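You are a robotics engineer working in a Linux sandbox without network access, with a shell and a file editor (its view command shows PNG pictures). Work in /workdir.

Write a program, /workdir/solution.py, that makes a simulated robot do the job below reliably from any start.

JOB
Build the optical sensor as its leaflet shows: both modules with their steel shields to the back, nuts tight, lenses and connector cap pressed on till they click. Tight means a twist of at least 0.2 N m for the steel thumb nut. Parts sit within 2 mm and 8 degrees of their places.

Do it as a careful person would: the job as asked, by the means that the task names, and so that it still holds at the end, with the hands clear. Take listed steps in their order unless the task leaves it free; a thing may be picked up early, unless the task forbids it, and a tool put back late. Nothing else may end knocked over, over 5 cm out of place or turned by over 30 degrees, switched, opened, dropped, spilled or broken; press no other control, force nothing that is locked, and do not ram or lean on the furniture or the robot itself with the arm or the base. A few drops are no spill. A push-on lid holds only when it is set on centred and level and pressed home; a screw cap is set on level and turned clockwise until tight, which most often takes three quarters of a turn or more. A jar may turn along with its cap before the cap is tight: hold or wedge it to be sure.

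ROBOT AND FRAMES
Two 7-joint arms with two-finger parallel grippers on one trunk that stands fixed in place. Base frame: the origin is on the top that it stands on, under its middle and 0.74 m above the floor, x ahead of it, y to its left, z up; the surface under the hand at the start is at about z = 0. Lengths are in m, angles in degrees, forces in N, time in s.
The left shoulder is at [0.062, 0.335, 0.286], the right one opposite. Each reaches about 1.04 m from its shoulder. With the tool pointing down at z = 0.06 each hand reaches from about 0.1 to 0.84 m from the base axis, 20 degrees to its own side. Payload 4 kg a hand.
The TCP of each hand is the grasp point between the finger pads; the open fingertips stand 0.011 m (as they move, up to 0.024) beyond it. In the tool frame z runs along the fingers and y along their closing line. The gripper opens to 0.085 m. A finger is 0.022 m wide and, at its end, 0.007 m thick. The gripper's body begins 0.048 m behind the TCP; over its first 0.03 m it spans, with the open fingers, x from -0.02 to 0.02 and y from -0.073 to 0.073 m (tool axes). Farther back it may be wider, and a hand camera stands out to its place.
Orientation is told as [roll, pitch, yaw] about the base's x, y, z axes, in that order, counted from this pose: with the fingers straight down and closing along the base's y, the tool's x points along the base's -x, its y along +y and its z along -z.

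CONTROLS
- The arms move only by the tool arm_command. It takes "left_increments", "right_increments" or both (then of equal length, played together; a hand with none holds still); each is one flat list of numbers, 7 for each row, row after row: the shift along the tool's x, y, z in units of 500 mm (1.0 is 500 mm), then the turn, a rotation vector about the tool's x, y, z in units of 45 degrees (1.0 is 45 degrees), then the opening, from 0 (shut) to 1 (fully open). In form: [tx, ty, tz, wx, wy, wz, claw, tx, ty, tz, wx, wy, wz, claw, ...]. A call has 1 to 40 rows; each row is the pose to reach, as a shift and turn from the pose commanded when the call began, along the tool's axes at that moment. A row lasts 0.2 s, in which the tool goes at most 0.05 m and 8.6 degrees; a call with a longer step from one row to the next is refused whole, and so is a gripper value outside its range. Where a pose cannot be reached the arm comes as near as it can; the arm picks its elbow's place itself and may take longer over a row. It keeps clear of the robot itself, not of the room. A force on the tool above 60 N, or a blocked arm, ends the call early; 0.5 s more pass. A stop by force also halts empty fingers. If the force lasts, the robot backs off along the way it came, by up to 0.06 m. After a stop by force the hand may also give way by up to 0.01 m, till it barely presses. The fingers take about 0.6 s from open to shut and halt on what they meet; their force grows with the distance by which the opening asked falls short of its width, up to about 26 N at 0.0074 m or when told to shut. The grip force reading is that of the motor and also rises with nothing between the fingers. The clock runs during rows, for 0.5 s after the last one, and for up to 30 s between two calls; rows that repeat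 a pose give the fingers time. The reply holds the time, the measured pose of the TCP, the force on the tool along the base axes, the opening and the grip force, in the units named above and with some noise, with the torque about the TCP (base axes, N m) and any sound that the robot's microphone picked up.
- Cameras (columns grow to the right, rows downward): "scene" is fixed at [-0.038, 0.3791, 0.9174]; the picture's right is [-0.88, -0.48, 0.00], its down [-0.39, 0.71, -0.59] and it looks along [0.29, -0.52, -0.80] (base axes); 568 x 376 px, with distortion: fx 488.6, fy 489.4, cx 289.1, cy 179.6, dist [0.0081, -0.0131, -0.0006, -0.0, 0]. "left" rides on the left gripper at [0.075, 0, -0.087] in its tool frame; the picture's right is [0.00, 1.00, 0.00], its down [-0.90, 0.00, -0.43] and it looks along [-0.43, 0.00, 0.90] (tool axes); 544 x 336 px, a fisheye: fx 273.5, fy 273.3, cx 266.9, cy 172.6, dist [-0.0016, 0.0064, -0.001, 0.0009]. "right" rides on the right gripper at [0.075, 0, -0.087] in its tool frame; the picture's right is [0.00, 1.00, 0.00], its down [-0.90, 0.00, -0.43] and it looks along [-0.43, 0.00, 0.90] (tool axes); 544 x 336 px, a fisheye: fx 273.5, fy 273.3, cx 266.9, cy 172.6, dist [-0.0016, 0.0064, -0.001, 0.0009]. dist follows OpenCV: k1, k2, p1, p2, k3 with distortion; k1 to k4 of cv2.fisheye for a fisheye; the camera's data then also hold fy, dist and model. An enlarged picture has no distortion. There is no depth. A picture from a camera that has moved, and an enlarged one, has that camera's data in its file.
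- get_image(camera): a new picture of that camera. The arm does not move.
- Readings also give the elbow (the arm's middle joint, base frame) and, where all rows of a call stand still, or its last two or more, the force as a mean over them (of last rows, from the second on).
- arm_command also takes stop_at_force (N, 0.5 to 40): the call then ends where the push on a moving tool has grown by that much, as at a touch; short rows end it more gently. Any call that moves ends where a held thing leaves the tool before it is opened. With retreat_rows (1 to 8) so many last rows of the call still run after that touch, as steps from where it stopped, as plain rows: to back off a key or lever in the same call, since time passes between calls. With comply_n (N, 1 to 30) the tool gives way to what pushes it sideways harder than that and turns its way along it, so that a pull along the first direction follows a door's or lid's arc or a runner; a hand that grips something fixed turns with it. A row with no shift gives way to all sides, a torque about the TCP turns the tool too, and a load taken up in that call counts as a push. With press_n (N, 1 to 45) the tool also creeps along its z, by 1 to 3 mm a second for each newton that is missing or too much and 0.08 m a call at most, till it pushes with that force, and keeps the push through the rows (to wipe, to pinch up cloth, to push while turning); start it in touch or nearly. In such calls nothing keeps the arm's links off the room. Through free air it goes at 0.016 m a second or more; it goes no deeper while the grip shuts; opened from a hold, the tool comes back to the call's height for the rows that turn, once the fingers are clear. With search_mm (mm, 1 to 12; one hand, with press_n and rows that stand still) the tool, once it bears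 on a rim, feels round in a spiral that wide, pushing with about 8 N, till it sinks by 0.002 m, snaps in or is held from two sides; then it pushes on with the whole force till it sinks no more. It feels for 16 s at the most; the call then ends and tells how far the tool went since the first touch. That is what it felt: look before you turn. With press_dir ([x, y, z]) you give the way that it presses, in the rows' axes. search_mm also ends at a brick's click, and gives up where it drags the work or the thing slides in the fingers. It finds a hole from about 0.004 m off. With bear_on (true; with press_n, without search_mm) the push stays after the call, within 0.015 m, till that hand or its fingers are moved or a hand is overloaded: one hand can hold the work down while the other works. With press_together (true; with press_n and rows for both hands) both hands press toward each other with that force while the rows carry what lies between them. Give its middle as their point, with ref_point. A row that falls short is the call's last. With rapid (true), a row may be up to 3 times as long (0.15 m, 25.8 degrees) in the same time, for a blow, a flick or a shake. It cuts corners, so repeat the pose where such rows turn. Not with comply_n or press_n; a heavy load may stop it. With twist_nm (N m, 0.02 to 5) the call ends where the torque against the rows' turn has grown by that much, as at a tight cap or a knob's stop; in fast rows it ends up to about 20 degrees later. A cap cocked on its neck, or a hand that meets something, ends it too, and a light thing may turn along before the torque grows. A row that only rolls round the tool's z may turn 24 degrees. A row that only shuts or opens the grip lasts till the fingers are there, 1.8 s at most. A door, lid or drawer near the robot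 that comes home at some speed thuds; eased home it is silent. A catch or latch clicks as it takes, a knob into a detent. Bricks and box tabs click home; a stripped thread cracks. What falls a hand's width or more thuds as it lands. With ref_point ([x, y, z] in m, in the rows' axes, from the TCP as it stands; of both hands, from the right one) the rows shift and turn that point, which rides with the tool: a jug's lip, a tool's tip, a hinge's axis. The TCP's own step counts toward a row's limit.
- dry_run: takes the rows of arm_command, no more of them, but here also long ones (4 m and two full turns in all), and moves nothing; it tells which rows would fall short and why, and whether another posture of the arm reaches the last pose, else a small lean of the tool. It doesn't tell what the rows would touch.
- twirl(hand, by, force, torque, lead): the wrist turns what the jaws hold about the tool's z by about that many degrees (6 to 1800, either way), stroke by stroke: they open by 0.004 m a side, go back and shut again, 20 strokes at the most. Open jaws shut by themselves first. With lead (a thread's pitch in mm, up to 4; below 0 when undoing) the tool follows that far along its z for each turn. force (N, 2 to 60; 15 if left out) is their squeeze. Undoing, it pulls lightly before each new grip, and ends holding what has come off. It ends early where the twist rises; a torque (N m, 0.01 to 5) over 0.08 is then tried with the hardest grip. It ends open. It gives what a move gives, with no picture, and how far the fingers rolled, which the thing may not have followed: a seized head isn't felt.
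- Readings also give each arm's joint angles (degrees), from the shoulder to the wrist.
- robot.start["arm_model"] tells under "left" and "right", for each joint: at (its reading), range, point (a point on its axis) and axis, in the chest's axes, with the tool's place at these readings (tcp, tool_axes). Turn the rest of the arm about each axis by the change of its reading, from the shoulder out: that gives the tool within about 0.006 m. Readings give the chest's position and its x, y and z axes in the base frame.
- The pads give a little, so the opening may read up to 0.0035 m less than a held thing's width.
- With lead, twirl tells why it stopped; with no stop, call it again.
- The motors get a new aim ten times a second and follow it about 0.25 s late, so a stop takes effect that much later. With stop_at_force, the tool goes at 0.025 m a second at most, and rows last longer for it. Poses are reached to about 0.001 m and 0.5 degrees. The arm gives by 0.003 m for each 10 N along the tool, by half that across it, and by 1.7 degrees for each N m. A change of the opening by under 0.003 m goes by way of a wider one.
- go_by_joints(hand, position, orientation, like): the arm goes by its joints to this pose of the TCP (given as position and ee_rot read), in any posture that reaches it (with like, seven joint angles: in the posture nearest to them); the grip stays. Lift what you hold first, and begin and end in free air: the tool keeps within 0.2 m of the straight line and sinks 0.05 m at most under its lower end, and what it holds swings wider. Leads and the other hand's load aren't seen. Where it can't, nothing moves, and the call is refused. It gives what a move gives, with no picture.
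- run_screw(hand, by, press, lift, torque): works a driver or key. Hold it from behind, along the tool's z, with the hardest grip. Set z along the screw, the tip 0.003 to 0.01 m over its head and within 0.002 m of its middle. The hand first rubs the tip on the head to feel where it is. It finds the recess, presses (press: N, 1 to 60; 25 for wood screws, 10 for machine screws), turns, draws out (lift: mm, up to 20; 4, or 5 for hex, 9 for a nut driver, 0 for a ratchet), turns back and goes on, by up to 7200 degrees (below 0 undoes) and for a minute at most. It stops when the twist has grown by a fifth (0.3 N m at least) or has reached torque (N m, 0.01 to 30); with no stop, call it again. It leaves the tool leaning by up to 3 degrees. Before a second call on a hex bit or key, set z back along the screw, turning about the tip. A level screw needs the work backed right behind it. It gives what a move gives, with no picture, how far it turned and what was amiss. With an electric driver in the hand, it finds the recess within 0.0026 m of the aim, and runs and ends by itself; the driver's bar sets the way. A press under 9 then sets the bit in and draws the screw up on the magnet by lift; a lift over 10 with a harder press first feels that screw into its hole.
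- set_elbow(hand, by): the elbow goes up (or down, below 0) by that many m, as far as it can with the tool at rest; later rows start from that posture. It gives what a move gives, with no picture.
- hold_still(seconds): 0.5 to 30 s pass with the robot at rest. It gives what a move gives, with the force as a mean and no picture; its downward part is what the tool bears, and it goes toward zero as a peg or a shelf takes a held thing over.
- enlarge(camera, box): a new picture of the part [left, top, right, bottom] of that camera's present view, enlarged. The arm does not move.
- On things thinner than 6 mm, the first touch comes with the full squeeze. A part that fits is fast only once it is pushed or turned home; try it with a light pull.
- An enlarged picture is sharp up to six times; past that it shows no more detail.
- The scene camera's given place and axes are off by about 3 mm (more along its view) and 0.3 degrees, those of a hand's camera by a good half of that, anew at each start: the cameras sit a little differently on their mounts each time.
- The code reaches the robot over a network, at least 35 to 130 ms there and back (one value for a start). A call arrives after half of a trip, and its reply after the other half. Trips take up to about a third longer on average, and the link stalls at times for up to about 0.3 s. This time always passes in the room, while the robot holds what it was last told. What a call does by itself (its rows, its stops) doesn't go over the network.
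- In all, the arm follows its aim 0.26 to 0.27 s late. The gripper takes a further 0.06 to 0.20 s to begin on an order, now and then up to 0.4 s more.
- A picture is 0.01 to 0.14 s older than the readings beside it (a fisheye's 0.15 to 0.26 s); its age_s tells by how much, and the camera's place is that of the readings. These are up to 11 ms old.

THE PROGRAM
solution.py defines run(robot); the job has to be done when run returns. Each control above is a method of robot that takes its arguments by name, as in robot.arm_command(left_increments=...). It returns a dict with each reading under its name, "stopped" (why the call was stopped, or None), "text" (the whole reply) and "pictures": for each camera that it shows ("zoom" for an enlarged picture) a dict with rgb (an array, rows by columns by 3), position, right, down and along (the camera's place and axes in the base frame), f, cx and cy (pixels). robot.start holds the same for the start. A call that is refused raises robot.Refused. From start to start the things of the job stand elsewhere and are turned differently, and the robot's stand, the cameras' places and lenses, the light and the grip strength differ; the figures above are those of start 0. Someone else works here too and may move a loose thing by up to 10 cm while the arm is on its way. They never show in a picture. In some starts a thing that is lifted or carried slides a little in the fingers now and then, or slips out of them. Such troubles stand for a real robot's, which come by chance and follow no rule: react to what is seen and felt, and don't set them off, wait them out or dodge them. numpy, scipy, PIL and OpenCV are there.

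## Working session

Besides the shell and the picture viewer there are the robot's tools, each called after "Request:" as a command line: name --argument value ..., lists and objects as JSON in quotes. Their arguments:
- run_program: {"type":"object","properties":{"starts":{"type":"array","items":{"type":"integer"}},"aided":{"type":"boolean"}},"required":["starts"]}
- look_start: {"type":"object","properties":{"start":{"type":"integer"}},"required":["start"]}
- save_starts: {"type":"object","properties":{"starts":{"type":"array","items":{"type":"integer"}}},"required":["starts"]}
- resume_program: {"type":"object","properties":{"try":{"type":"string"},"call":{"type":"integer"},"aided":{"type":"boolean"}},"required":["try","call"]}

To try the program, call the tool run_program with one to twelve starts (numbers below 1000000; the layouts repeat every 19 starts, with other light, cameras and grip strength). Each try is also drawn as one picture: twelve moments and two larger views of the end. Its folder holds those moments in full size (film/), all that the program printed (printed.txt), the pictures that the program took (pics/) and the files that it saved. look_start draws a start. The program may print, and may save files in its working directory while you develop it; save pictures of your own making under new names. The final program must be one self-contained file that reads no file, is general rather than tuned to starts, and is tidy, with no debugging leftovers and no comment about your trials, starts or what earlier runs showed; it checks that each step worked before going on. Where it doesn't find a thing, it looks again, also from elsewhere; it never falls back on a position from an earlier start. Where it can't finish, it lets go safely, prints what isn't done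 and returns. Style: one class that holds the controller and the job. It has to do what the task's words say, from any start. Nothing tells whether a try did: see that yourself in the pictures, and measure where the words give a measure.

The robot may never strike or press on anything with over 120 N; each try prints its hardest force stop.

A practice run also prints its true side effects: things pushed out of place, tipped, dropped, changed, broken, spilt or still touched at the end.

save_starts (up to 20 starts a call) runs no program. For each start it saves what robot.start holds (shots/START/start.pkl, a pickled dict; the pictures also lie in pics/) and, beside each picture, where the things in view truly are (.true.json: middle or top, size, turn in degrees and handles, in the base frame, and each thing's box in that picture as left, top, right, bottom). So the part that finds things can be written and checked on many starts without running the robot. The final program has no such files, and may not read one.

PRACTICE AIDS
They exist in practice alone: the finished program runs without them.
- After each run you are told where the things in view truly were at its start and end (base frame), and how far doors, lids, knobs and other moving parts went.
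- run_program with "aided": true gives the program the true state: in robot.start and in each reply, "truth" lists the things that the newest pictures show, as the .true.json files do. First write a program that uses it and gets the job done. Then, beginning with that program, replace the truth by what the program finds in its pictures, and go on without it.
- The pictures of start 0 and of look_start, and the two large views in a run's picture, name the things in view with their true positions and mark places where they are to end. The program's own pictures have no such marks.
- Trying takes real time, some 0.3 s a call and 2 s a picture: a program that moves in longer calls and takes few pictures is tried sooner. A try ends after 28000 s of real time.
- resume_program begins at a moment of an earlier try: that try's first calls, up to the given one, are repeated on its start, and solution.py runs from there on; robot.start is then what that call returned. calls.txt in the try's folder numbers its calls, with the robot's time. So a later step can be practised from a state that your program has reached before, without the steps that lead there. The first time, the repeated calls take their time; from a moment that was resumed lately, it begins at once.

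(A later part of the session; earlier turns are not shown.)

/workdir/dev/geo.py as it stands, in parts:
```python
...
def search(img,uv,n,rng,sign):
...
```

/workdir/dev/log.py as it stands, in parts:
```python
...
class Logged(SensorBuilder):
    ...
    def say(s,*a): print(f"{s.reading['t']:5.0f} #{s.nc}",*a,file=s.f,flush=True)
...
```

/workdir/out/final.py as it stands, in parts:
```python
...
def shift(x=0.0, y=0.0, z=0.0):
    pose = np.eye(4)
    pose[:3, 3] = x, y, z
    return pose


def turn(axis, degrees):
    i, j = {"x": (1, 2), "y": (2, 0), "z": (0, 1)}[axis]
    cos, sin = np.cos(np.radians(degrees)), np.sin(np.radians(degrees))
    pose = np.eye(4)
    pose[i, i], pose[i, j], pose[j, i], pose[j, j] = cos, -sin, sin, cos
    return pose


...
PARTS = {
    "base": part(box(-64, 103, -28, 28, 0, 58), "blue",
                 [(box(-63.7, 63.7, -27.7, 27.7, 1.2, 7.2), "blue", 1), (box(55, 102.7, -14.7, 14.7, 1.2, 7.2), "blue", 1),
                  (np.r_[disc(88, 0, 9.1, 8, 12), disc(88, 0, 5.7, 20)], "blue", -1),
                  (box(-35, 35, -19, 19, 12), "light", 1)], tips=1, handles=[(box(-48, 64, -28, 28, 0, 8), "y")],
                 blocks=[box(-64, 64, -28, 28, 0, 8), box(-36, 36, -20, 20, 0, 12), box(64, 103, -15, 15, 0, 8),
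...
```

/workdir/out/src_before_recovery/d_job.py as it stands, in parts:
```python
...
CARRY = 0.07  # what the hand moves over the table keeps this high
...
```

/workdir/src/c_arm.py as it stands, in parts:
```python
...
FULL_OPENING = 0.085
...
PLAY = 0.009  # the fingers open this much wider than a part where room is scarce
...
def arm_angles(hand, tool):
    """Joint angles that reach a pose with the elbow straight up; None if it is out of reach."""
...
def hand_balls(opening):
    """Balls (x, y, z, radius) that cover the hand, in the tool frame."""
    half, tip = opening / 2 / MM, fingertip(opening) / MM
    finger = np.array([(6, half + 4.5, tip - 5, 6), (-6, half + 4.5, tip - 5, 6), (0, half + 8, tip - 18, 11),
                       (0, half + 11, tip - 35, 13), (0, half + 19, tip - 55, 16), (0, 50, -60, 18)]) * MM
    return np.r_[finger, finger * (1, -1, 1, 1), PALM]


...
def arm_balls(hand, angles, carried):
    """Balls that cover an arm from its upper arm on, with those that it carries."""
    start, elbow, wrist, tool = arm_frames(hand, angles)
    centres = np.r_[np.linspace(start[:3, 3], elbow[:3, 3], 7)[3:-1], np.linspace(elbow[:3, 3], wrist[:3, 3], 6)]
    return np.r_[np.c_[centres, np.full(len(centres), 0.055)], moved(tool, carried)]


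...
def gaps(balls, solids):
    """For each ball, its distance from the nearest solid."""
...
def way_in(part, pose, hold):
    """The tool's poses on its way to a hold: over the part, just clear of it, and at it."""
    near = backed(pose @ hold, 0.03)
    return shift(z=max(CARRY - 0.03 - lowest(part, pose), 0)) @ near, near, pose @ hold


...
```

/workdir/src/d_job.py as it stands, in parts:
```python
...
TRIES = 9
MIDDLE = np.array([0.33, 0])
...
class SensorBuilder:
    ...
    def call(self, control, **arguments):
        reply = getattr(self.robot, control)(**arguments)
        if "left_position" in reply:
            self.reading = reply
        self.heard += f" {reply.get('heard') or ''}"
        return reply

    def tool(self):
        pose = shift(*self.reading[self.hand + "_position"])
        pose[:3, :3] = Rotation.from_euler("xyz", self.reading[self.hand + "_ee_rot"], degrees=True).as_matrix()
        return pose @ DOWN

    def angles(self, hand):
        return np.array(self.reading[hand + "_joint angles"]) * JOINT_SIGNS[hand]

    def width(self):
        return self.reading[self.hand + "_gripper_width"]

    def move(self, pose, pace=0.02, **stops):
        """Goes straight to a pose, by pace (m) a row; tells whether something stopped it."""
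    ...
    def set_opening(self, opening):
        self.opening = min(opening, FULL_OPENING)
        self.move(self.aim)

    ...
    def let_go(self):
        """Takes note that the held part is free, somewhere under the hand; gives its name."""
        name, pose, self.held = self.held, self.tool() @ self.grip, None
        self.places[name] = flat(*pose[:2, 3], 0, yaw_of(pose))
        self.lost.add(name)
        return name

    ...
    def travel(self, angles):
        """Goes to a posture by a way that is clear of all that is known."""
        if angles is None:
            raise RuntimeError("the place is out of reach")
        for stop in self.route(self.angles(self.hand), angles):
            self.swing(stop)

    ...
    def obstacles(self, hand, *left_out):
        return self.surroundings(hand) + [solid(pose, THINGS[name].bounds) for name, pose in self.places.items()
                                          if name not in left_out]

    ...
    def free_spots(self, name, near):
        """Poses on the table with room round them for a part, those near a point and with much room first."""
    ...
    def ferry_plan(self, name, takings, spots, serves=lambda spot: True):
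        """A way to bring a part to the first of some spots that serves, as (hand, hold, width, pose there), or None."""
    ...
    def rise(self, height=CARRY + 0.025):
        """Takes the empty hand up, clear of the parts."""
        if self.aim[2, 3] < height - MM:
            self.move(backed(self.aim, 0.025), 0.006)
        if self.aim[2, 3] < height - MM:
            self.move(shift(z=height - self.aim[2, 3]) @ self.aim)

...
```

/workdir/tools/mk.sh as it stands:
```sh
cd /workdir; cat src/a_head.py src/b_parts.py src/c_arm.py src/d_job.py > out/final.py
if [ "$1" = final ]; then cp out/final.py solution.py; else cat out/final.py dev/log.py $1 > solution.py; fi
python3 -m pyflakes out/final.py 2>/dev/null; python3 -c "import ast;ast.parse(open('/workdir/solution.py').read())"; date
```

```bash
        clicks = name == "cap" or "lens" in name
        for force in (8, 14, 20) if clicks else (4, 9):
            self.move(shift(z=-self.height(self.aim) - 0.0004 * force - MM) @ self.aim, 0.0015, stop_at_force=force)
            if clicks and self.heard.rfind("snap") > self.heard.rfind("pop"):
                return True
            if not clicks and self.height(self.tool()) < (8 if "nut" in name else 3 if "module" in name else 2) * MM:
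                return True
        return False

    def set_in(self, name):
        """Carries the held part to its seat and pushes it home."""
        part = PARTS[name]
        for _ in range(3):
            self.lift()
            entry = shift(z=part.entry + 2 * MM - part.seat[2, 3]) @ self.bring_over(name)
            if not self.feel(entry, 0.004, 4) and self.push_home(name):
                return
        raise RuntimeError(f"the {name} doesn't go in")

    def tighten(self, name):
        """Runs the held nut down its stud till the twist tells that it is tight, and not merely cocked."""
        to_go = min(self.height(self.tool()), 6 * MM) - 2.2 * MM
        self.let_go()
        for torque in NUT_TORQUES:
            reply = self.call("twirl", hand=self.hand, by=900, force=15, torque=torque, lead=PITCH / MM)
            to_go -= reply["fingers rolled"] / 360 * PITCH
            if "twist" in (reply["stopped"] or ""):
                break
        self.aim, self.opening = self.tool(), self.width()
        self.rise(CARRY + 0.055)
        if "twist" not in (reply["stopped"] or "") or to_go > 0:
            raise RuntimeError(f"the {name} didn't come tight")

    def inspect(self, name):
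        """Tells whether a picture shows a part in its place."""
        part = PARTS[name]
        view = dict(self.look_at(self.places["base"], PARTS["base"].bounds), least=0.3, slack=1.5 * MM)
        base, score = fit([view], stack_marks(self.built + [name]), self.places["base"])
        pose, own_score = fit([view], part.marks, base @ part.seat, LYING, (2.5, 1.5, 1))
        return min(score, own_score) > 0.5 and np.linalg.norm((pose - base @ part.seat)[:2, 3]) < 2 * MM

    def fetch(self, name):
        """Takes a part in the hold for setting it in; if it lies awkwardly, it is first moved and turned upright."""
        settings = self.all_settings(name)
        if not settings:
            raise RuntimeError(f"no hand can reach the place of the {name}")
        for _ in range(5):
            plan = self.best_plan(name, self.places[name], settings)
            if plan:
                break
            self.ferry(name, self.ferry_plan(name, self.takings(name), self.free_spots(name, self.places[name][:2, 3]),
                                             lambda spot: self.best_plan(name, spot, settings)))
        else:
            raise RuntimeError(f"the {name} still lies awkwardly")
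        hand, self.places[name], hold, width = plan
        self.use(hand)
        self.calibrate()
        self.reach_for(name, hand, hold, width + WIDE_PLAY)
        if name not in self.examined and self.spot(name, 0.008) > 0.004:
            raise RuntimeError(f"the {name} has moved")
        self.take(name, hold, width)

    def reseat(self, name):
        """Takes hold of a part that lies right over its seat, and pushes it; tells whether it is home."""
        settings = sorted(self.all_settings(name), key=lambda way: (way[0] != self.hand, way[1]))
        if not settings:
            raise RuntimeError(f"no hand can reach the place of the {name}")
        hand, _, hold, width, _ = settings[0]
        self.places[name] = self.over_seat(name)
        self.reach_for(name, hand, hold, width + PLAY)
        self.take(name, hold, width)
        return self.push_home(name)

    def mount(self, name):
        """Takes a part from where it lies and builds it in."""
        if "base" in self.lost:
            self.survey(["base"])
        if name in self.lost:
            self.find(name)
        way = self.base_plan() if self.built == ["base"] and name not in self.examined else None
        if way:
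            self.ferry("base", way)
        home = False
        if self.over_seat(name) is None:
            self.fetch(name)
        else:
            home = self.reseat(name)
        if not home:
            self.set_in(name)
        if "nut" in name:
            self.tighten(name)
        else:
            self.release()
        if not home and not self.inspect(name):
            raise RuntimeError(f"the {name} doesn't show in its place")
        del self.places[name]
        self.built.append(name)

    def attempt(self, step, *arguments):
        """Tries a step till it works, now and then with a new look over the table; tells whether it did."""
        for count in range(TRIES):
            try:
                if self.held:
                    self.give_up_hold()
                self.rise()
                if count % 3 == 2:
                    self.survey(["base"])
                step(*arguments)
                return True
            except (RuntimeError, ValueError, self.robot.Refused) as trouble:
                print(f"Setback: {trouble}")
        return False

    def build(self):
        self.stand(*OVERLOOKS[0])
        if self.attempt(self.survey, ["leaflet", *PARTS]):
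            for name in list(PARTS)[1:]:
                if not self.attempt(self.mount, name):
                    break
        self.attempt(self.park)
        missing = [name for name in PARTS if name not in self.built]
        print("Not built in: " + ", ".join(missing) if missing else "The sensor is built.")


def run(robot):
    SensorBuilder(robot).build()
'''
open('/workdir/'+f,'w').write(s)
sub(f,'''        self.grip = None
''','''        self.grip = None
        self.chance = np.random.default_rng(0)
''')
sub(f,'NUT_TORQUES = (','PITCH = 1 * MM\nNUT_TORQUES = (')
sub('src/c_arm.py','''where room is scarce
''','''where room is scarce
WIDE_PLAY = 0.016
''')
E
cat > dev/log.py <<'E'


import pickle, os, time, traceback
np.set_printoptions(precision=1, suppress=True, linewidth=200)
TN={'base':'sensor base','gasket':'orange gasket','board':'circuit board','red module':'red emitter module','yellow module':'yellow receiver module','baffle':'light baffle','hood':'sensor hood','first nut':'steel thumb nut','second nut':'steel thumb nut','red lens':'red lens barrel','yellow lens':'yellow lens barrel','cap':'connector cap'}
FITS=[]; LOC=[]
_fit=fit; _locate=locate
def fit(views, marks, guess, *a, **k):
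    pose,score=_fit(views,marks,guess,*a,**k)
    if len(views)==1: FITS.append((views[0].get('n'),marks,pose,score,guess)); del FITS[:-400]
    return pose,score
def locate(views,part,starts,solids):
    r=_locate(views,part,starts,solids); LOC.append(([v['n'] for v in views],*r)); return r
def d6(a,b):
    s=between(a,b); return np.r_[s[:3]*1000,np.degrees(s[3:])]
class Logged(SensorBuilder):
    def __init__(s,robot):
        s.f=open('log.txt','w'); s.views=[]; s.truth=[]; s.nc=0; s.depth=0; s.cases=[]; super().__init__(robot)
    def say(s,*a): print(f"{s.reading['t']:5.0f} #{s.nc}",*a,file=s.f,flush=True)
    def state(s): return {k:pickle.loads(pickle.dumps(getattr(s,k))) for k in ('hand','aim','opening','mounts','room','places','lost','examined','built','held','grip','heard')}|{'reading':{k:v for k,v in s.reading.items() if k not in('pictures','truth')}}
    def call(s,control,**k):
        s.nc+=1
        try: r=super().call(control,**k)
        except Exception as e: s.say('REFUSED',control,e); raise
        if control=='enlarge': s.pic=r['pictures']['zoom']; s.truth=r.get('truth') or []
        h=s.hand
        if control in('arm_command','twirl','go_by_joints'):
            ex={a:b for a,b in k.items() if a in('stop_at_force','torque','twist_nm','by')}
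            s.say('   .',control[:3],h[0],ex or '',np.array(r[h+'_position'])*1000,'F',r[h+'_contact_force'],'w%.1f'%(r[h+'_gripper_width']*1000),'g%.0f'%r[h+'_finger_force'],r.get('heard') or '',(r['stopped'] or '')[:110],*( [r.get('fingers rolled')] if control=='twirl' else []))
        return r
    def look(s,*a,**k):
        v=super().look(*a,**k); v['n']=len(s.views)
        s.views.append(dict(jpg=cv2.imencode('.jpg',s.pic['rgb'],[1,95])[1],t=s.reading['t'],truth=s.truth,tool=s.tool(),grip=s.grip,held=s.held,fits=[],tag='',**{q:v[q] for q in('pose','f','centre','balls','least','slack')})); return v
    def tr(s,name,pose):
        out=[]
        for t in s.truth:
            if t['name']==TN[name]:
                P=flat(*t['centre'][:2],t['foot_top_z'][0],t['yaw'])@shift(-0.0195*(name=='base')); P=turned_like(PARTS[name],P,pose); out.append((apart(PARTS[name],P,pose),f"T{d6(P,pose)[[0,1,2,5]]} tilt {t.get('tilt')}"))
        return min(out)[1] if out else ''
    def keep(s,tag,n=1,best=False):
        v=s.views[-1]; F=[f for f in FITS if f[0]==len(s.views)-1]; F=[max(F,key=lambda f:f[3])] if best and F else F[-n:]
        v['tag']=tag; v['fits']=[f[1:] for f in F]; return F
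    def spot(s,name,*a,**k):
        try: return super().spot(name,*a,**k)
        finally:
            for F in s.keep('spot '+name,best=True): s.say(f'spot {name} v{F[0]} s={F[3]:.2f} moved',d6(F[4],F[2])[[0,1,5]],s.tr(name,F[2]))
    def measure_grip(s,*a,**k):
        r=super().measure_grip(*a,**k); F=s.keep('grip '+s.held,best=True)[0]; T=np.linalg.inv(s.tool())
        D=T@F[2]@np.linalg.inv(T@F[4]); s.say(f'grip {s.held} v{F[0]} s={F[3]:.2f}',(T@F[2]-T@F[4])[:3,3]*1000,d6(np.eye(4),D)[3:],s.tr(s.held,F[2])); return r
    def measure_seat(s,name):
        r=super().measure_seat(name); F=s.keep('seat '+name)[0]; s.say(f'seat {name} v{F[0]} s={F[3]:.2f} moved',d6(s.seat(name),r)[[0,1,5]],s.tr('base',F[2])); return r
    def inspect(s,name,*a):
        try: return super().inspect(name,*a)
        finally:
            A,B=s.keep('inspect '+name,2); s.say(f'inspect {name} v{A[0]} s={A[3]:.2f}/{B[3]:.2f} base',d6(A[4],A[2])[[0,1,5]],'own',d6(B[4],B[2])[[0,1,5]],s.tr('base',A[2]),s.tr(name,B[4]))
    def calibrate(s):
        had=s.hand in s.mounts; super().calibrate()
        if not had and s.hand in s.mounts: s.say('calib',s.hand,np.round(d6(np.eye(4),s.mounts[s.hand]),2).tolist(),s.tr('base',s.places['base']))
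    def survey(s,w):
        n=len(s.views); s.say('survey',w if len(w)<5 else 'all')
        try: return super().survey(w)
        finally: s.say('surveyed',f'v{n}..{len(s.views)-1}')
    def examine(s,name,point):
        n=len(LOC); before=s.state(); r=super().examine(name,point)
        if len(LOC)==n: s.say('EXAM',name,'no stands',point*1000); return r
        ids,P,score=LOC[-1]; part=PARTS[name]; c=apply(P,part.bounds.mean(0))
        T=[t for i in ids for t in s.views[i]['truth'] if t['name']==TN[name]]; t=min(T,key=lambda t:np.linalg.norm(t['centre']-c),default=None)
        for i in ids: s.views[i].update(tag='exam '+name,fits=[(part.all_round,P,score,P)])
        note=''
        if t:
            e=(c-t['centre'])*1000; dt=abs(tilt_of(P)-t['tilt']); dt=min(dt,abs(180-tilt_of(P)-t['tilt'])) if part.reversible else dt
            bad=(np.linalg.norm(e)>3.5 or dt>8) if r else np.linalg.norm(np.array(t['centre'][:2])-point)<0.05
            note=f"true tilt {t['tilt']} err {e}"+' BAD'*int(bad)
        s.cases.append(dict(name=name,views=ids,point=point,state=before|{'places':dict(before['places'],base=s.places['base'])},pose=P,score=score,t=t,cal=s.hand in s.mounts,after=s.state()))
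        s.say('EXAM',name,f'v{ids[0]} s={score:.2f} tilt {tilt_of(P):.0f} low {lowest(part,P)*1000:.0f} rel',apply(np.linalg.inv(s.seat(name)),P[:3,3])*1000,note,'' if s.hand in s.mounts else 'uncal'); return r
    def reach_for(s,name,hand,hold,opening):
        s.say('PICK',name,hand,'lean %.0f'%lean_of(s.places[name]@hold),'open %.0f'%(opening*1000),'from',s.places[name][:3,3]*1000); return super().reach_for(name,hand,hold,opening)
    def put_down(s,pose): s.say('PUT',s.held,pose[:3,3]*1000,'tilt %.0f lean %.0f'%(tilt_of(pose),lean_of(pose@np.linalg.inv(s.grip)))); return super().put_down(pose)
    def reseat(s,name): s.say('RESEAT',name); return super().reseat(name)
    def push_home(s,name):
        r=super().push_home(name); s.say(f'lowered {name}: home {r} height [{s.height(s.tool())*1000:.1f}]'); return r
    def mount(s,name): super().mount(name); s.say('BUILT',name)
    def attempt(s,step,*a):
        def f(*a):
            try: step(*a)
            except Exception as e:
                s.say('SETBACK',repr(e)); pickle.dump(s.state(),open(f'state{s.nc}.pkl','wb'))
                if not isinstance(e,RuntimeError): s.say('TRACE',traceback.format_exc())
                raise
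        return super().attempt(f,*a)
BUILDER=Logged
def run(robot):
    b=BUILDER(robot); t0=time.process_time()
    try: b.build()
    finally: pickle.dump(b.views,open('views.pkl','wb')); pickle.dump(b.cases,open('cases.pkl','wb')); b.say('cpu',time.process_time()-t0)
E
cat > dev/fake.py <<'E'
exec(open('/workdir/dev/lib.py').read())
WALL={0:-.75,1:-.7,10:-.6,14:-.6,15:-.45,17:-.65,2:-.74,5:-.75,6:-.45,9:-.55,16:-.45}
class Fake:
    class Refused(Exception): pass
    def __init__(s,k):
        s.start=pickle.load(open(f'/workdir/shots/{k}/start.pkl','rb')); s.r=dict(s.start); s.t=0; s.n=0
    def put(s,h,a):
        T=arm_frames(h,a)[3]; s.r={**s.r,h+'_position':T[:3,3],h+'_joint angles':a*JOINT_SIGNS[h],h+'_ee_rot':Rotation.from_matrix((T@DOWN)[:3,:3]).as_euler('xyz',True),'stopped':None,'heard':'snap'}; return s.r
    def go_by_joints(s,hand,like,**k):
        s.t+=0.7+np.abs(np.subtract(like,s.r[hand+'_joint angles'])).max()/20; s.n+=1; return s.put(hand,np.array(like)*JOINT_SIGNS[hand])
    def arm_command(s,**k):
        h='left' if 'left_increments' in k else 'right'; rows=np.reshape(k[h+'_increments'],(-1,7)); r=rows[-1]; s.t+=0.6+0.2*len(rows)
        a0=np.array(s.r[h+'_joint angles'])*JOINT_SIGNS[h]
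        a=arm_angles(h,arm_frames(h,a0)[3]@twist(np.r_[r[:3]*.5,np.radians(r[3:6]*45)]))
        if a is None: print('   unreachable row',a0); a=a0
        s.put(h,a); s.r[h+'_gripper_width']=max(r[6]*0.085,s.w); return s.r
    def hold_still(s,seconds): s.t+=seconds; return s.r
    def twirl(s,**k): s.t+=180; s.w=0; return {**s.r,'stopped':'twist','fingers rolled':2200}
class B(SensorBuilder):
    def survey(s,wanted):
        if s.places: return
        T=things(s.k); 
        for n in PARTS: s.note(n,tposes(T,n)[n=='second nut'])
        P=tposes(T,'leaflet')[0]; s.places['leaflet']=P@FACE
        w=WALL.get(s.k,min(-0.45,min(p[1,3] for p in s.places.values())-0.15))
        s.room+=[solid(P,box(-2000,2000,190,500,0,2000)),solid(shift(y=w),box(-2000,2000,-500,0,0,2000),0.02)]
    def spot(s,n,m=0): s.lost.discard(n); return 0
    def look_at(s,*a): pass
    def measure_grip(s): return True
    def measure_seat(s,n): return s.seat(n)
    def inspect(s,n): return True
    def take(s,n,hold,w):
        s.robot.w=w; tilt=lean_of(s.aim); s.log.append(s.hand[0].upper()+(f'~{tilt:.0f}' if tilt>1 else '')); super().take(n,hold,w)
    def release(s): super().release(); s.robot.w=0
    def ferry(s,n,way): s.log.append(f'[{n}'); super().ferry(n,way); s.log.append(f'{way[3][0,3]:.2f},{way[3][1,3]:.2f} t{tilt_of(way[3]):.0f}]')
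    def route(s,a,b):
        r=super().route(a,b); s.via+=len(r)-1; return r
fit_mount=lambda v,m,p:(shift(),p,1)
if __name__=='__main__':
  for k in map(int,sys.argv[1:]) if sys.argv[1:] else range(19):
    r=Fake(k); r.w=0; b=B(r); b.k=k; b.log=[]; b.via=0; t0=time.time(); _p=print
    print=lambda *a:None if 'is built' in str(a) else _p('  ',*a)
    b.build(); print=_p; print(k,'cpu %.0f sim %.0f swings %d via %d'%(time.time()-t0,r.t,r.n,b.via),' '.join(b.log),flush=True)
E
sh tools/mk.sh; export OMP_NUM_THREADS=1 OPENBLAS_NUM_THREADS=1; (timeout 560 python3 dev/fake.py 0 1 2 3 4 5 6 7 8 > out/f1.txt 2>&1 &); timeout 560 python3 dev/fake.py 9 10 11 12 13 14 15 16 17 18 2>&1 | tail -40; sleep 20; cat out/f1.txt | tail -40
```

```text
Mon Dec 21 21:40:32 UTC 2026
9 cpu 19 sim 750 swings 34 via 1 L L L [yellow module R~15 0.36,0.30 t0] L L L L L L L L
10 cpu 53 sim 791 swings 39 via 3 R [board L~15 0.26,0.30 t0] R R [yellow module R~15 0.22,0.30 t0] R [baffle R~30 0.14,0.02 t0] R R R R R R R
11 cpu 25 sim 773 swings 35 via 1 R R R R R R R R R [yellow lens L~15 0.22,-0.30 t0] L L
12 cpu 6 sim 753 swings 41 via 5 R L L L R R R L L R L
13 cpu 8 sim 791 swings 40 via 2 R R L L R [hood L~15 0.14,-0.18 t0] L L L L R L
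14 cpu 50 sim 867 swings 50 via 7 [gasket R 0.20,0.24 t0] R L R [yellow module L~30 0.20,0.30 t0] R R [hood L~30 0.28,-0.30 t0] L L R R R R
15 cpu 51 sim 816 swings 42 via 2 L [board L~30 0.28,0.30 t0] R L R R [hood R~15 0.16,-0.02 t0] R L L L L L
16 cpu 28 sim 744 swings 33 via 2 L L L L L L L L [red lens L~15 0.14,0.02 t0] L L L
17 cpu 66 sim 822 swings 42 via 4 [base L 0.19,0.02 t0] L R R R R L L L L [yellow lens L~30 0.14,-0.22 t0] L L
18 cpu 81 sim 891 swings 45 via 3 R [board R~15 0.18,0.24 t0] R R [yellow module R~15 0.14,0.08 t0] R L L [first nut L~15 0.32,-0.30 t0] L L L R [cap R~15 0.24,-0.30 t0] L
0 cpu 7 sim 777 swings 38 via 2 R R R [yellow module R~15 0.14,0.06 t0] R R R R L L R L
1 cpu 59 sim 839 swings 38 via 0 [base R 0.21,-0.08 t0] R R [red module R~15 0.18,0.24 t0] R R R R R L L L [cap L~15 0.24,-0.30 t0] L
2 cpu 96 sim 844 swings 43 via 5 R R R [yellow module R~15 0.14,0.22 t0] R R R R R [red lens L~15 0.30,-0.24 t0] R [yellow lens L 0.28,-0.20 t0] R R
3 cpu 68 sim 850 swings 41 via 1 R R [red module R~15 0.30,0.30 t0] R R R L R [second nut R~15 0.26,-0.30 t0] L L [yellow lens L~15 0.30,-0.30 t0] L L
4 cpu 4 sim 751 swings 37 via 1 R R R R R L R L R L L
5 cpu 55 sim 821 swings 39 via 2 [base R 0.26,-0.00 t0] R R R R R [hood R~45 0.20,-0.30 t0] L L R R R R
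6 cpu 9 sim 811 swings 41 via 3 L L L L [baffle R~15 0.14,0.18 t0] R R L R L L L
7 cpu 79 sim 944 swings 47 via 3 R [board R~15 0.20,0.30 t0] R R [yellow module R 0.42,0.28 t0] R [baffle R 0.24,0.30 t0] R [hood R~15 0.28,-0.30 t0] L [first nut L~15 0.20,-0.30 t0] L [second nut L~30 0.20,-0.30 t0] L L L L
8 cpu 22 sim 789 swings 37 via 1 R R R R R L L R R [yellow lens L~15 0.22,-0.30 t0] L L
```

```bash
cd /workdir; sed -n '/def find(self/,/planning/p' src/d_job.py; cat > dev/x2.py <<'E'

class Exp(Logged):
    """Drops each part once: beside or over its seat, on the way down, or from a tilted hand."""
    def __init__(s,robot):
        super().__init__(robot); s.dropped=set(); s.rng=np.random.default_rng(SEED+int(s.reading['left_position'][0]*1e4)+int(s.reading['left_joint angles'][6]*10)+50000)
    def tighten(s,name):
        if FULL_NUTS: return super().tighten(name)
        s.let_go(); s.set_opening(s.width()+PLAY); s.rise(CARRY+0.055)
    def inspect(s,name): return super().inspect(name) or ('nut' in name and not FULL_NUTS)
    def let_fall(s,way,n=4,at=1):
        rows=[]; w=s.width()+0.004
        for k in range(n): rows+=[*(way*(k+1)/n/0.5),0,0,0,0 if k<at else w/FULL_OPENING]
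        s.opening=w; s.call('arm_command',**{s.hand+'_increments':rows}); s.aim=s.tool()
        raise RuntimeError(f"the {s.let_go()} has been dropped for the test")
    def bring_over(s,name):
        target=super().bring_over(name)
        if name in s.dropped or name not in DROP: return target
        s.dropped.add(name); mode=s.rng.choice(MODES); s.say('NOTE drop',name,mode)
        a=s.rng.uniform(0,6.28); d=np.array([np.cos(a),np.sin(a),0])
        if mode=='over': s.let_fall(np.array([0,0,0.004]))
        if mode=='beside':
            s.move(s.aim@shift(*d*s.rng.uniform(0.003,0.02+np.abs(PARTS[name].bounds).max()/2))); s.let_fall(np.zeros(3))
        if mode=='passing':
            s.move(s.aim@shift(*-d*s.rng.uniform(0.02,0.075))); s.let_fall(d*0.045,3,0)
        way=s.ferry_plan(name,[(0,s.hand,s.angles(s.hand),np.linalg.inv(s.grip),s.width(),shift())],s.free_spots(name,MIDDLE))
        s.travel(arm_angles(s.hand,way_in(PARTS[name],way[3],np.linalg.inv(s.grip))[0]))
        for t in s.rng.permutation([(45,0),(-35,0),(0,45),(0,-45),(30,30),(40,-30)]):
            P=shift(z=0.025)@s.aim@turn('y',t[0])@turn('x',t[1]); a=arm_angles(s.hand,P)
            if a is not None and gaps(arm_balls(s.hand,a,hand_balls(0.04)),s.obstacles(s.hand,name)).min()>0.01 and abs(a[6]-s.angles(s.hand)[6])<90: s.move(P); break
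        s.let_fall(np.zeros(3))
BUILDER=Exp; TRIES=5; SEED=1; FULL_NUTS=True; DROP=list(PARTS); MODES=['over','beside','beside','beside','passing','passing','passing','tilted']
E
sh tools/mk.sh dev/x2.py
```

```text
    def find(self, name):
        """Looks for a part where it was last, then wherever the table shows it or its colour, then all round."""
        last = self.places[name][:2, 3]
        if self.examine(name, last):
            return
        known, views = self.survey([name])
        marks, tried = self.known_marks(name), []
        sighted = [pose[:2, 3] for other, pose in known.items() if other == name]
        stains = [point[:2] for view in views for point in traces(view, PARTS[name].colour, marks)]
        ring = list(last + disc(0, 0, 110, 0)[::6, :2])
        for point in sighted + sorted(stains, key=lambda point: np.linalg.norm(point - last)) + ring:
            if len(tried) < 14 and all(np.linalg.norm(point - other) > 0.045 for other in tried):
                tried.append(point)
                if self.examine(name, point):
                    return
        raise RuntimeError(f"the {name} isn't to be found")

    # ------------------------------------------------------------ planning
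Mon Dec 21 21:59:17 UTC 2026
```

Request:
run_program --starts '[4,9,12,16]' --aided true

```text
start 4: the program ran to its end; ended at 245 s after 157 calls; force stops 0; side effects: none; picture: runs/023_start4/film.png
truly, at the start (base frame, m): sensor base middle [0.429, -0.176, 0.028], turned 119.0 degrees; orange gasket middle [0.396, 0.025, 0.013], turned -90.0 degrees; circuit board middle [0.481, 0.097, 0.006], turned -109.0 degrees; light baffle middle [0.307, 0.131, 0.009], turned 58.0 degrees; sensor hood middle [0.112, -0.152, 0.015], turned 41.0 degrees; red emitter module middle [0.223, -0.102, 0.005], turned 122.0 degrees; yellow receiver module middle [0.117, 0.105, 0.005], turned 83.0 degrees; red lens barrel middle [0.506, -0.42, 0.009], turned -173.0 degrees; steel thumb nut middle [0.405, -0.466, 0.008], turned -112.0 degrees; yellow lens barrel middle [0.24, -0.3, 0.009], turned 83.0 degrees; steel thumb nut middle [0.27, -0.243, 0.008], turned -96.0 degrees; connector cap middle [0.269, -0.148, 0.009], turned -122.0 degrees; sensor leaflet middle [0.632, -0.149, 0.133], turned -90.0 degrees; gasket rest middle [0.396, 0.025, 0.005], turned -90.0 degrees
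truly, at the end (base frame, m): sensor base middle [0.429, -0.176, 0.028], turned 119.0 degrees; orange gasket middle [0.438, -0.193, 0.011], turned -61.0 degrees; circuit board middle [0.481, 0.097, 0.006], turned -109.0 degrees; light baffle middle [0.307, 0.131, 0.009], turned 58.0 degrees; sensor hood middle [0.112, -0.152, 0.015], turned 41.0 degrees; red emitter module middle [0.223, -0.102, 0.005], turned 122.0 degrees; yellow receiver module middle [0.117, 0.105, 0.005], turned 83.0 degrees; red lens barrel middle [0.506, -0.42, 0.009], turned -173.0 degrees; steel thumb nut middle [0.405, -0.466, 0.008], turned -112.0 degrees; yellow lens barrel middle [0.24, -0.3, 0.009], turned 83.0 degrees; steel thumb nut middle [0.27, -0.243, 0.008], turned -96.0 degrees; connector cap middle [0.269, -0.148, 0.009], turned -122.0 degrees
Setback: the gasket has been dropped for the test
Setback: no hand can reach the place of the gasket
Setback: no hand can reach the place of the gasket
Setback: no hand can reach the place of the gasket
Setback: no hand can reach the place of the gasket
Not built in: gasket, board, red module, yellow module, baffle, hood, first nut, second nut, red lens, yellow lens, cap

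start 9: the program ran to its end; ended at 2096 s after 839 calls; force stops 0; side effects: none; picture: runs/023_start9/film.png
truly, at the start (base frame, m): sensor base middle [0.251, -0.194, 0.028], turned -94.0 degrees; orange gasket middle [0.299, 0.202, 0.013], turned -82.0 degrees; circuit board middle [0.413, 0.175, 0.006], turned 70.0 degrees; light baffle middle [0.324, -0.155, 0.009], turned 133.0 degrees; sensor hood middle [0.468, -0.035, 0.015], turned -95.0 degrees; red emitter module middle [0.227, -0.043, 0.005], turned 120.0 degrees; yellow receiver module middle [0.193, 0.309, 0.005], turned 108.0 degrees; red lens barrel middle [0.354, -0.099, 0.009], turned 148.0 degrees; steel thumb nut middle [0.471, 0.077, 0.008], turned -160.0 degrees; yellow lens barrel middle [0.427, -0.272, 0.009], turned -149.0 degrees; steel thumb nut middle [0.358, 0.026, 0.008], turned 136.0 degrees; connector cap middle [0.391, -0.145, 0.009], turned -175.0 degrees; sensor leaflet middle [0.632, 0.051, 0.133], turned -90.0 degrees; gasket rest middle [0.299, 0.202, 0.005], turned -82.0 degrees
truly, at the end (base frame, m): sensor base middle [0.251, -0.194, 0.028], turned -94.0 degrees; orange gasket middle [0.252, -0.174, 0.01], turned -94.0 degrees; circuit board middle [0.252, -0.174, 0.018], turned -94.0 degrees; light baffle middle [0.251, -0.175, 0.029], turned 86.0 degrees; sensor hood middle [0.252, -0.175, 0.028], turned -94.0 degrees; red emitter module middle [0.253, -0.155, 0.025], turned -94.0 degrees; yellow receiver module middle [0.25, -0.194, 0.025], turned -94.0 degrees; red lens barrel middle [0.354, -0.099, 0.009], turned 148.0 degrees; steel thumb nut middle [0.149, -0.177, 0.008], turned -131.0 degrees; yellow lens barrel middle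 [0.427, -0.272, 0.009], turned -149.0 degrees; steel thumb nut middle [0.256, -0.123, 0.05], turned -117.0 degrees; connector cap middle [0.391, -0.145, 0.009], turned -175.0 degrees
Setback: the gasket has been dropped for the test
Setback: the board has left the fingers
Setback: the board has been dropped for the test
Setback: the red module isn't where it was
Setback: the red module has been dropped for the test
Setback: the red module has left the fingers
Setback: the yellow module has been dropped for the test
Setback: the baffle has been dropped for the test
Setback: the hood has been dropped for the test
Setback: the first nut has been dropped for the test
Setback: the second nut has been dropped for the test
Setback: it found no way there; nothing moved
Setback: it found no way there; nothing moved
Setback: it found no way there; nothing moved
Setback: it found no way there; nothing moved
Not built in: second nut, red lens, yellow lens, cap

start 12: the program ran to its end; ended at 2604 s after 1035 calls; force stops 0; side effects: none; picture: runs/023_start12/film.png
truly, at the start (base frame, m): sensor base middle [0.367, -0.169, 0.028], turned -148.0 degrees; orange gasket middle [0.368, 0.155, 0.013], turned -100.0 degrees; circuit board middle [0.199, -0.176, 0.006], turned 154.0 degrees; light baffle middle [0.18, 0.236, 0.009], turned -60.0 degrees; sensor hood middle [0.389, -0.474, 0.015], turned 116.0 degrees; red emitter module middle [0.319, -0.07, 0.005], turned -168.0 degrees; yellow receiver module middle [0.359, -0.021, 0.005], turned -139.0 degrees; red lens barrel middle [0.225, -0.272, 0.009], turned 152.0 degrees; steel thumb nut middle [0.421, -0.339, 0.008], turned 136.0 degrees; yellow lens barrel middle [0.502, -0.28,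 0.009], turned -128.0 degrees; steel thumb nut middle [0.264, -0.328, 0.008], turned 177.0 degrees; connector cap middle [0.304, -0.272, 0.009], turned 92.0 degrees; sensor leaflet middle [0.579, 0.004, 0.133], turned -92.0 degrees; gasket rest middle [0.368, 0.155, 0.005], turned -100.0 degrees
truly, at the end (base frame, m): sensor base middle [0.365, -0.168, 0.028], turned -148.0 degrees; orange gasket middle [0.382, -0.159, 0.01], turned -148.0 degrees; circuit board middle [0.382, -0.158, 0.018], turned -147.0 degrees; light baffle middle [0.382, -0.158, 0.029], turned 33.0 degrees; sensor hood middle [0.381, -0.158, 0.028], turned -147.0 degrees; red emitter module middle [0.398, -0.147, 0.025], turned -147.0 degrees; yellow receiver module middle [0.366, -0.168, 0.025], turned -147.0 degrees; red lens barrel middle [0.397, -0.148, 0.048], turned 134.0 degrees; steel thumb nut middle [0.338, -0.186, 0.05], turned 158.0 degrees; yellow lens barrel middle [0.32, -0.079, 0.009], turned 39.0 degrees; steel thumb nut middle [0.426, -0.13, 0.05], turned -166.0 degrees; connector cap middle [0.304, -0.272, 0.009], turned 92.0 degrees
Setback: the gasket has been dropped for the test
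Setback: the board has been dropped for the test
Setback: the red module has been dropped for the test
Setback: the yellow module has been dropped for the test
Setback: the baffle has been dropped for the test
Setback: the hood has been dropped for the test
Setback: the first nut has been dropped for the test
Setback: the second nut has been dropped for the test
Setback: the red lens has been dropped for the test
Setback: the yellow lens has been dropped for the test
Setback: it found no way there; nothing moved
Setback: it found no way there; nothing moved
Setback: it found no way there; nothing moved
Setback: it found no way there; nothing moved
Not built in: yellow lens, cap

start 16: the program ran to its end; ended at 2636 s after 1113 calls; force stops 0; side effects: none; picture: runs/023_start16/film.png
truly, at the start (base frame, m): sensor base middle [0.366, 0.025, 0.028], turned 19.0 degrees; orange gasket middle [0.419, 0.345, 0.013], turned -86.0 degrees; circuit board middle [0.453, 0.513, 0.006], turned -139.0 degrees; light baffle middle [0.339, 0.356, 0.009], turned 146.0 degrees; sensor hood middle [0.149, -0.15, 0.015], turned -146.0 degrees; red emitter module middle [0.307, 0.144, 0.005], turned -4.0 degrees; yellow receiver module middle [0.295, 0.218, 0.005], turned 8.0 degrees; red lens barrel middle [0.12, 0.026, 0.009], turned -109.0 degrees; steel thumb nut middle [0.444, 0.131, 0.008], turned -70.0 degrees; yellow lens barrel middle [0.4, -0.086, 0.009], turned -173.0 degrees; steel thumb nut middle [0.24, -0.02, 0.008], turned 79.0 degrees; connector cap middle [0.285, -0.088, 0.009], turned 105.0 degrees; sensor leaflet middle [0.594, 0.201, 0.133], turned -96.0 degrees; gasket rest middle [0.419, 0.345, 0.005], turned -86.0 degrees
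truly, at the end (base frame, m): sensor base middle [0.365, 0.026, 0.028], turned 19.0 degrees; orange gasket middle [0.346, 0.02, 0.01], turned 19.0 degrees; circuit board middle [0.347, 0.02, 0.018], turned 19.0 degrees; light baffle middle [0.347, 0.02, 0.029], turned -162.0 degrees; sensor hood middle [0.346, 0.021, 0.028], turned 18.0 degrees; red emitter module middle [0.329, 0.014, 0.025], turned 18.0 degrees; yellow receiver module middle [0.365, 0.026, 0.025], turned 18.0 degrees; red lens barrel middle [0.328, 0.015, 0.048], turned -71.0 degrees; steel thumb nut middle [0.298, 0.003, 0.05], turned -16.0 degrees; yellow lens barrel middle [0.365, 0.027, 0.048], turned -103.0 degrees; steel thumb nut middle [0.396, 0.037, 0.05], turned -10.0 degrees; connector cap middle [0.43, 0.048, 0.021], turned -161.0 degrees
Setback: the gasket has been dropped for the test
Setback: the board has been dropped for the test
Setback: the red module has been dropped for the test
Setback: the yellow module has been dropped for the test
Setback: the baffle has been dropped for the test
Setback: the hood has been dropped for the test
Setback: the first nut has been dropped for the test
Setback: the second nut has been dropped for the test
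Setback: the red lens has left the fingers
Setback: the red lens has been dropped for the test
Setback: the yellow lens has left the fingers
Setback: the yellow lens has been dropped for the test
Setback: the cap has been dropped for the test
The sensor is built.
```

```bash
cd /workdir; cat > tools/ex.py <<'E'
import sys,glob,re
only=sys.argv[2:] 
for d in sorted(glob.glob(f'/workdir/runs/{sys.argv[1]}*'),key=lambda d:int(d.split('start')[1].split('_')[0])):
    if only and d.split('start')[1] not in only: continue
    print('==',d.split('/')[-1]); line=''
    for l in open(d+'/log.txt'):
        w=l.split(); k=w[2] if len(w)>2 else ''
        l=re.sub(r' +',' ',l.strip()).replace('[ ','[')
        if k=='NOTE' and w[3]=='drop': line+=f' <{w[-1]}>'
        elif k=='EXAM':
            m=re.search(r'(v\d+) s=([\d.]+) tilt (\d+) low (-?\d+) rel \[(.*?)\]',l)
            if not m: line+=' E(nostand)'; continue
            r=[float(x) for x in m.group(5).split()]; t=re.search(r'true tilt (\d+) err (\[.*?\])',l)
            line+=f' E({m.group(1)} {m.group(2)} t{m.group(3)} z{m.group(4)} d{(r[0]**2+r[1]**2)**.5:.0f}'+(f' BAD t{t.group(1)} {t.group(2)}' if 'BAD' in l else '')+(' uncal' if 'uncal' in l else '')+')'
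        elif k=='PUT': line+=f" P({re.search(r'tilt (\d+) lean (\d+)',l).group(1)}/{w[-1]})"
        elif k=='PICK': line+=f" {'L' if 'left' in w else 'R'}{w[w.index('lean')+1]}"
        elif k=='RESEAT': line+=' reseat'
        elif k=='survey': line+=' S'
        elif k=='lowered' and 'False' in l: line+=' nothome'
        elif k=='SETBACK' and 'for the test' not in l: line+=f" !{w[1]} {l.split('(',1)[1][1:60].split(chr(39)+')')[0]}!"
        elif k=='TRACE': line+=' TRACE'
        elif k=='BUILT':
            if 'E(' in line or '!' in line: print(' '.join(w[3:])+':'+line)
            line=''
        elif k=='cpu': print('end:',line,'| cpu',w[3][:4])
E
python3 tools/ex.py 023; grep -B4 -m1 REFUSED runs/023_start9/log.txt runs/023_start12/log.txt | cut -c1-220
```

```text
== 023_start4
end:  S R0 <over> E(v31 0.99 t1 z8 d1) reseat !#84 no hand can reach the place of the gasket! S reseat !#155 no hand can reach the place of the gasket! reseat !#155 no hand can reach the place of the gasket! reseat !#155 no hand can reach the place of the gasket! | cpu 95.8
== 023_start9
gasket: S L0 <beside> E(v49 0.99 t9 z1 d50) L8 P(0/15) E(v53 1.00 t0 z-1 d118) L0
board: L0 !#177 the board has left the fingers! E(v63 0.89 t0 z-0 d385) L0 <tilted> S E(v88 0.89 t0 z-1 d233) L0
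red module: L0 !#275 the red module isn't where it was")! E(v98 0.70 t2 z-0 d206) L0 <passing> S E(v123 0.73 t52 z0 d29) L37 P(0/15) E(v127 0.98 t1 z-0 d92) L0 !#380 the red module has left the fingers! E(v131 0.98 t2 z-0 d93) L0
yellow module: R15 P(0/15) L0 <beside> E(v146 0.97 t14 z21 d10) L14 P(0/15) E(v150 1.00 t1 z-0 d93) L0
baffle: L0 <beside> E(v163 0.93 t1 z-1 d93) L0
hood: L0 <beside> E(v176 0.97 t39 z-0 d26) L39 P(0/0) E(v180 0.94 t0 z-1 d113) L0
first nut: L0 <passing> E(v193 0.97 t1 z0 d91) L0
end:  L0 <beside> E(v206 0.98 t178 z42 d44) L46 P(90/45) !#785 it found no way there; nothing moved! TRACE P(135/0) S E(v228 0.95 t178 z-1 d111) L43 !#832 it found no way there; nothing moved! TRACE L43 !#834 it found no way there; nothing moved! TRACE L43 !#836 it found no way there; nothing moved! TRACE | cpu 541.
== 023_start12
gasket: S R0 <beside> E(v31 0.99 t21 z0 d36) R21 P(0/0) E(v35 1.00 t0 z-0 d199) R0
board: L0 <beside> E(v55 0.89 t1 z12 d51) L1 P(0/0) E(v59 0.87 t1 z-1 d155) L0
red module: L0 <beside> E(v72 0.96 t5 z22 d20) L5 P(0/0) E(v76 0.99 t1 z-1 d111) L0
yellow module: L0 <passing> E(v89 0.96 t0 z0 d79) L0 P(0/0) E(v93 1.00 t1 z-1 d99) L0
baffle: R0 <beside> E(v106 0.62 t14 z24 d1 BAD t55 [-2.3 -1.5 5.1]) S E(v146 0.19 t28 z-7 d371) E(v150 0.61 t19 z23 d9 BAD t55 [2. 0.3 5.3]) E(v154 0.95 t53 z20 d2) R23 P(0/30) E(v158 0.83 t0 z-0 d87) R0
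hood: R0 <tilted> E(v171 0.96 t0 z-0 d146) L0
first nut: L0 <tilted> E(v184 0.97 t0 z-0 d173) L0
second nut: R0 <passing> E(v197 1.00 t0 z43 d18) R0 P(0/0) E(v201 0.98 t0 z0 d95) L0
red lens: L0 <over> E(v214 0.99 t1 z40 d0) reseat L0
end:  R0 <passing> E(v223 0.86 t180 z-2 d97) R45 P(80/55) !#914 it found no way there; nothing moved! TRACE P(180/45) S E(v245 0.99 t180 z-2 d98) R45 P(80/55) !#963 it found no way there; nothing moved! TRACE P(180/45) E(v249 1.00 t180 z-2 d99) R45 P(80/55) !#994 it found no way there; nothing moved! TRACE P(180/45) E(v253 1.00 t180 z-2 d99) R45 P(80/55) !#1026 it found no way there; nothing moved! TRACE P(180/45) | cpu 678.
== 023_start16
gasket: S L0 <beside> E(v31 0.99 t9 z1 d40) R9 P(0/0) E(v35 1.00 t0 z1 d162) R0
board: L0 <beside> E(v55 0.79 t32 z-0 d32) L2 P(0/30) E(v59 0.88 t0 z-1 d179) L0
red module: L0 <over> E(v72 0.98 t1 z20 d1) reseat L0
yellow module: L0 <passing> E(v81 1.00 t1 z24 d24) L1 P(0/0) E(v85 1.00 t1 z-0 d88) L0
baffle: L0 <beside> E(v98 0.94 t87 z-1 d65) L3 P(60/30) E(v102 0.94 t70 z-3 d95 BAD t90 [-0.1 0.5 0.5]) L25 P(0/45) E(v106 0.92 t1 z-0 d102) L0
hood: L0 <beside> E(v119 0.89 t90 z-1 d47) L15 P(30/60) E(v123 0.98 t0 z-1 d154) L0
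first nut: L0 <passing> E(v136 0.97 t1 z43 d27) L1 P(0/0) E(v140 0.94 t0 z0 d97) L0
second nut: L0 <tilted> E(v153 1.00 t0 z0 d201) R0
red lens: R15 P(0/15) !#764 the red lens has left the fingers! E(v162 1.00 t0 z1 d187) R0 <passing> S E(v223 0.79 t1 z-0 d56) R0
yellow lens: R0 !#915 the yellow lens has left the fingers! E(v233 0.99 t1 z0 d121) R0 <tilted> S E(v294 1.00 t1 z0 d114) R0
cap: R0 <passing> E(v307 0.78 t5 z-1 d97) R0
end:  | cpu 641.
runs/023_start9/log.txt- 1947 #782    . arm l  [ 236.8 -181.    71. ] F [0.0, 0.9, -0.5] w25.0 g33  
runs/023_start9/log.txt- 1949 #783    . arm l  [ 237.5 -181.   100. ] F [0.1, -0.5, 0.4] w25.0 g33  
runs/023_start9/log.txt- 1949 #783 PUT second nut [ 152.8 -181.9   12.2] tilt 90 lean 45
runs/023_start9/log.txt- 1953 #784    . go_ l  [ -56.3 -177.   199.8] F [-0.6, -0.4, -0.1] w25.0 g32  
runs/023_start9/log.txt: 1953 #785 REFUSED go_by_joints it found no way there; nothing moved
--
runs/023_start12/log.txt- 2287 #911    . arm r {'stop_at_force': 4} [333.  -74.1  25.3] F [-0.5, 0.2, 0.0] w33.5 g0  
runs/023_start12/log.txt- 2288 #912    . arm r  [333.1 -74.   25.5] F [-0.3, 0.2, -0.7] w24.0 g38  
runs/023_start12/log.txt- 2292 #913    . arm r  [333.1 -74.7  95.7] F [0.1, 0.6, 0.3] w24.0 g38  
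runs/023_start12/log.txt- 2292 #913 PUT yellow lens [313.7 -73.7  11.8] tilt 80 lean 55
runs/023_start12/log.txt: 2292 #914 REFUSED go_by_joints it found no way there; nothing moved
```

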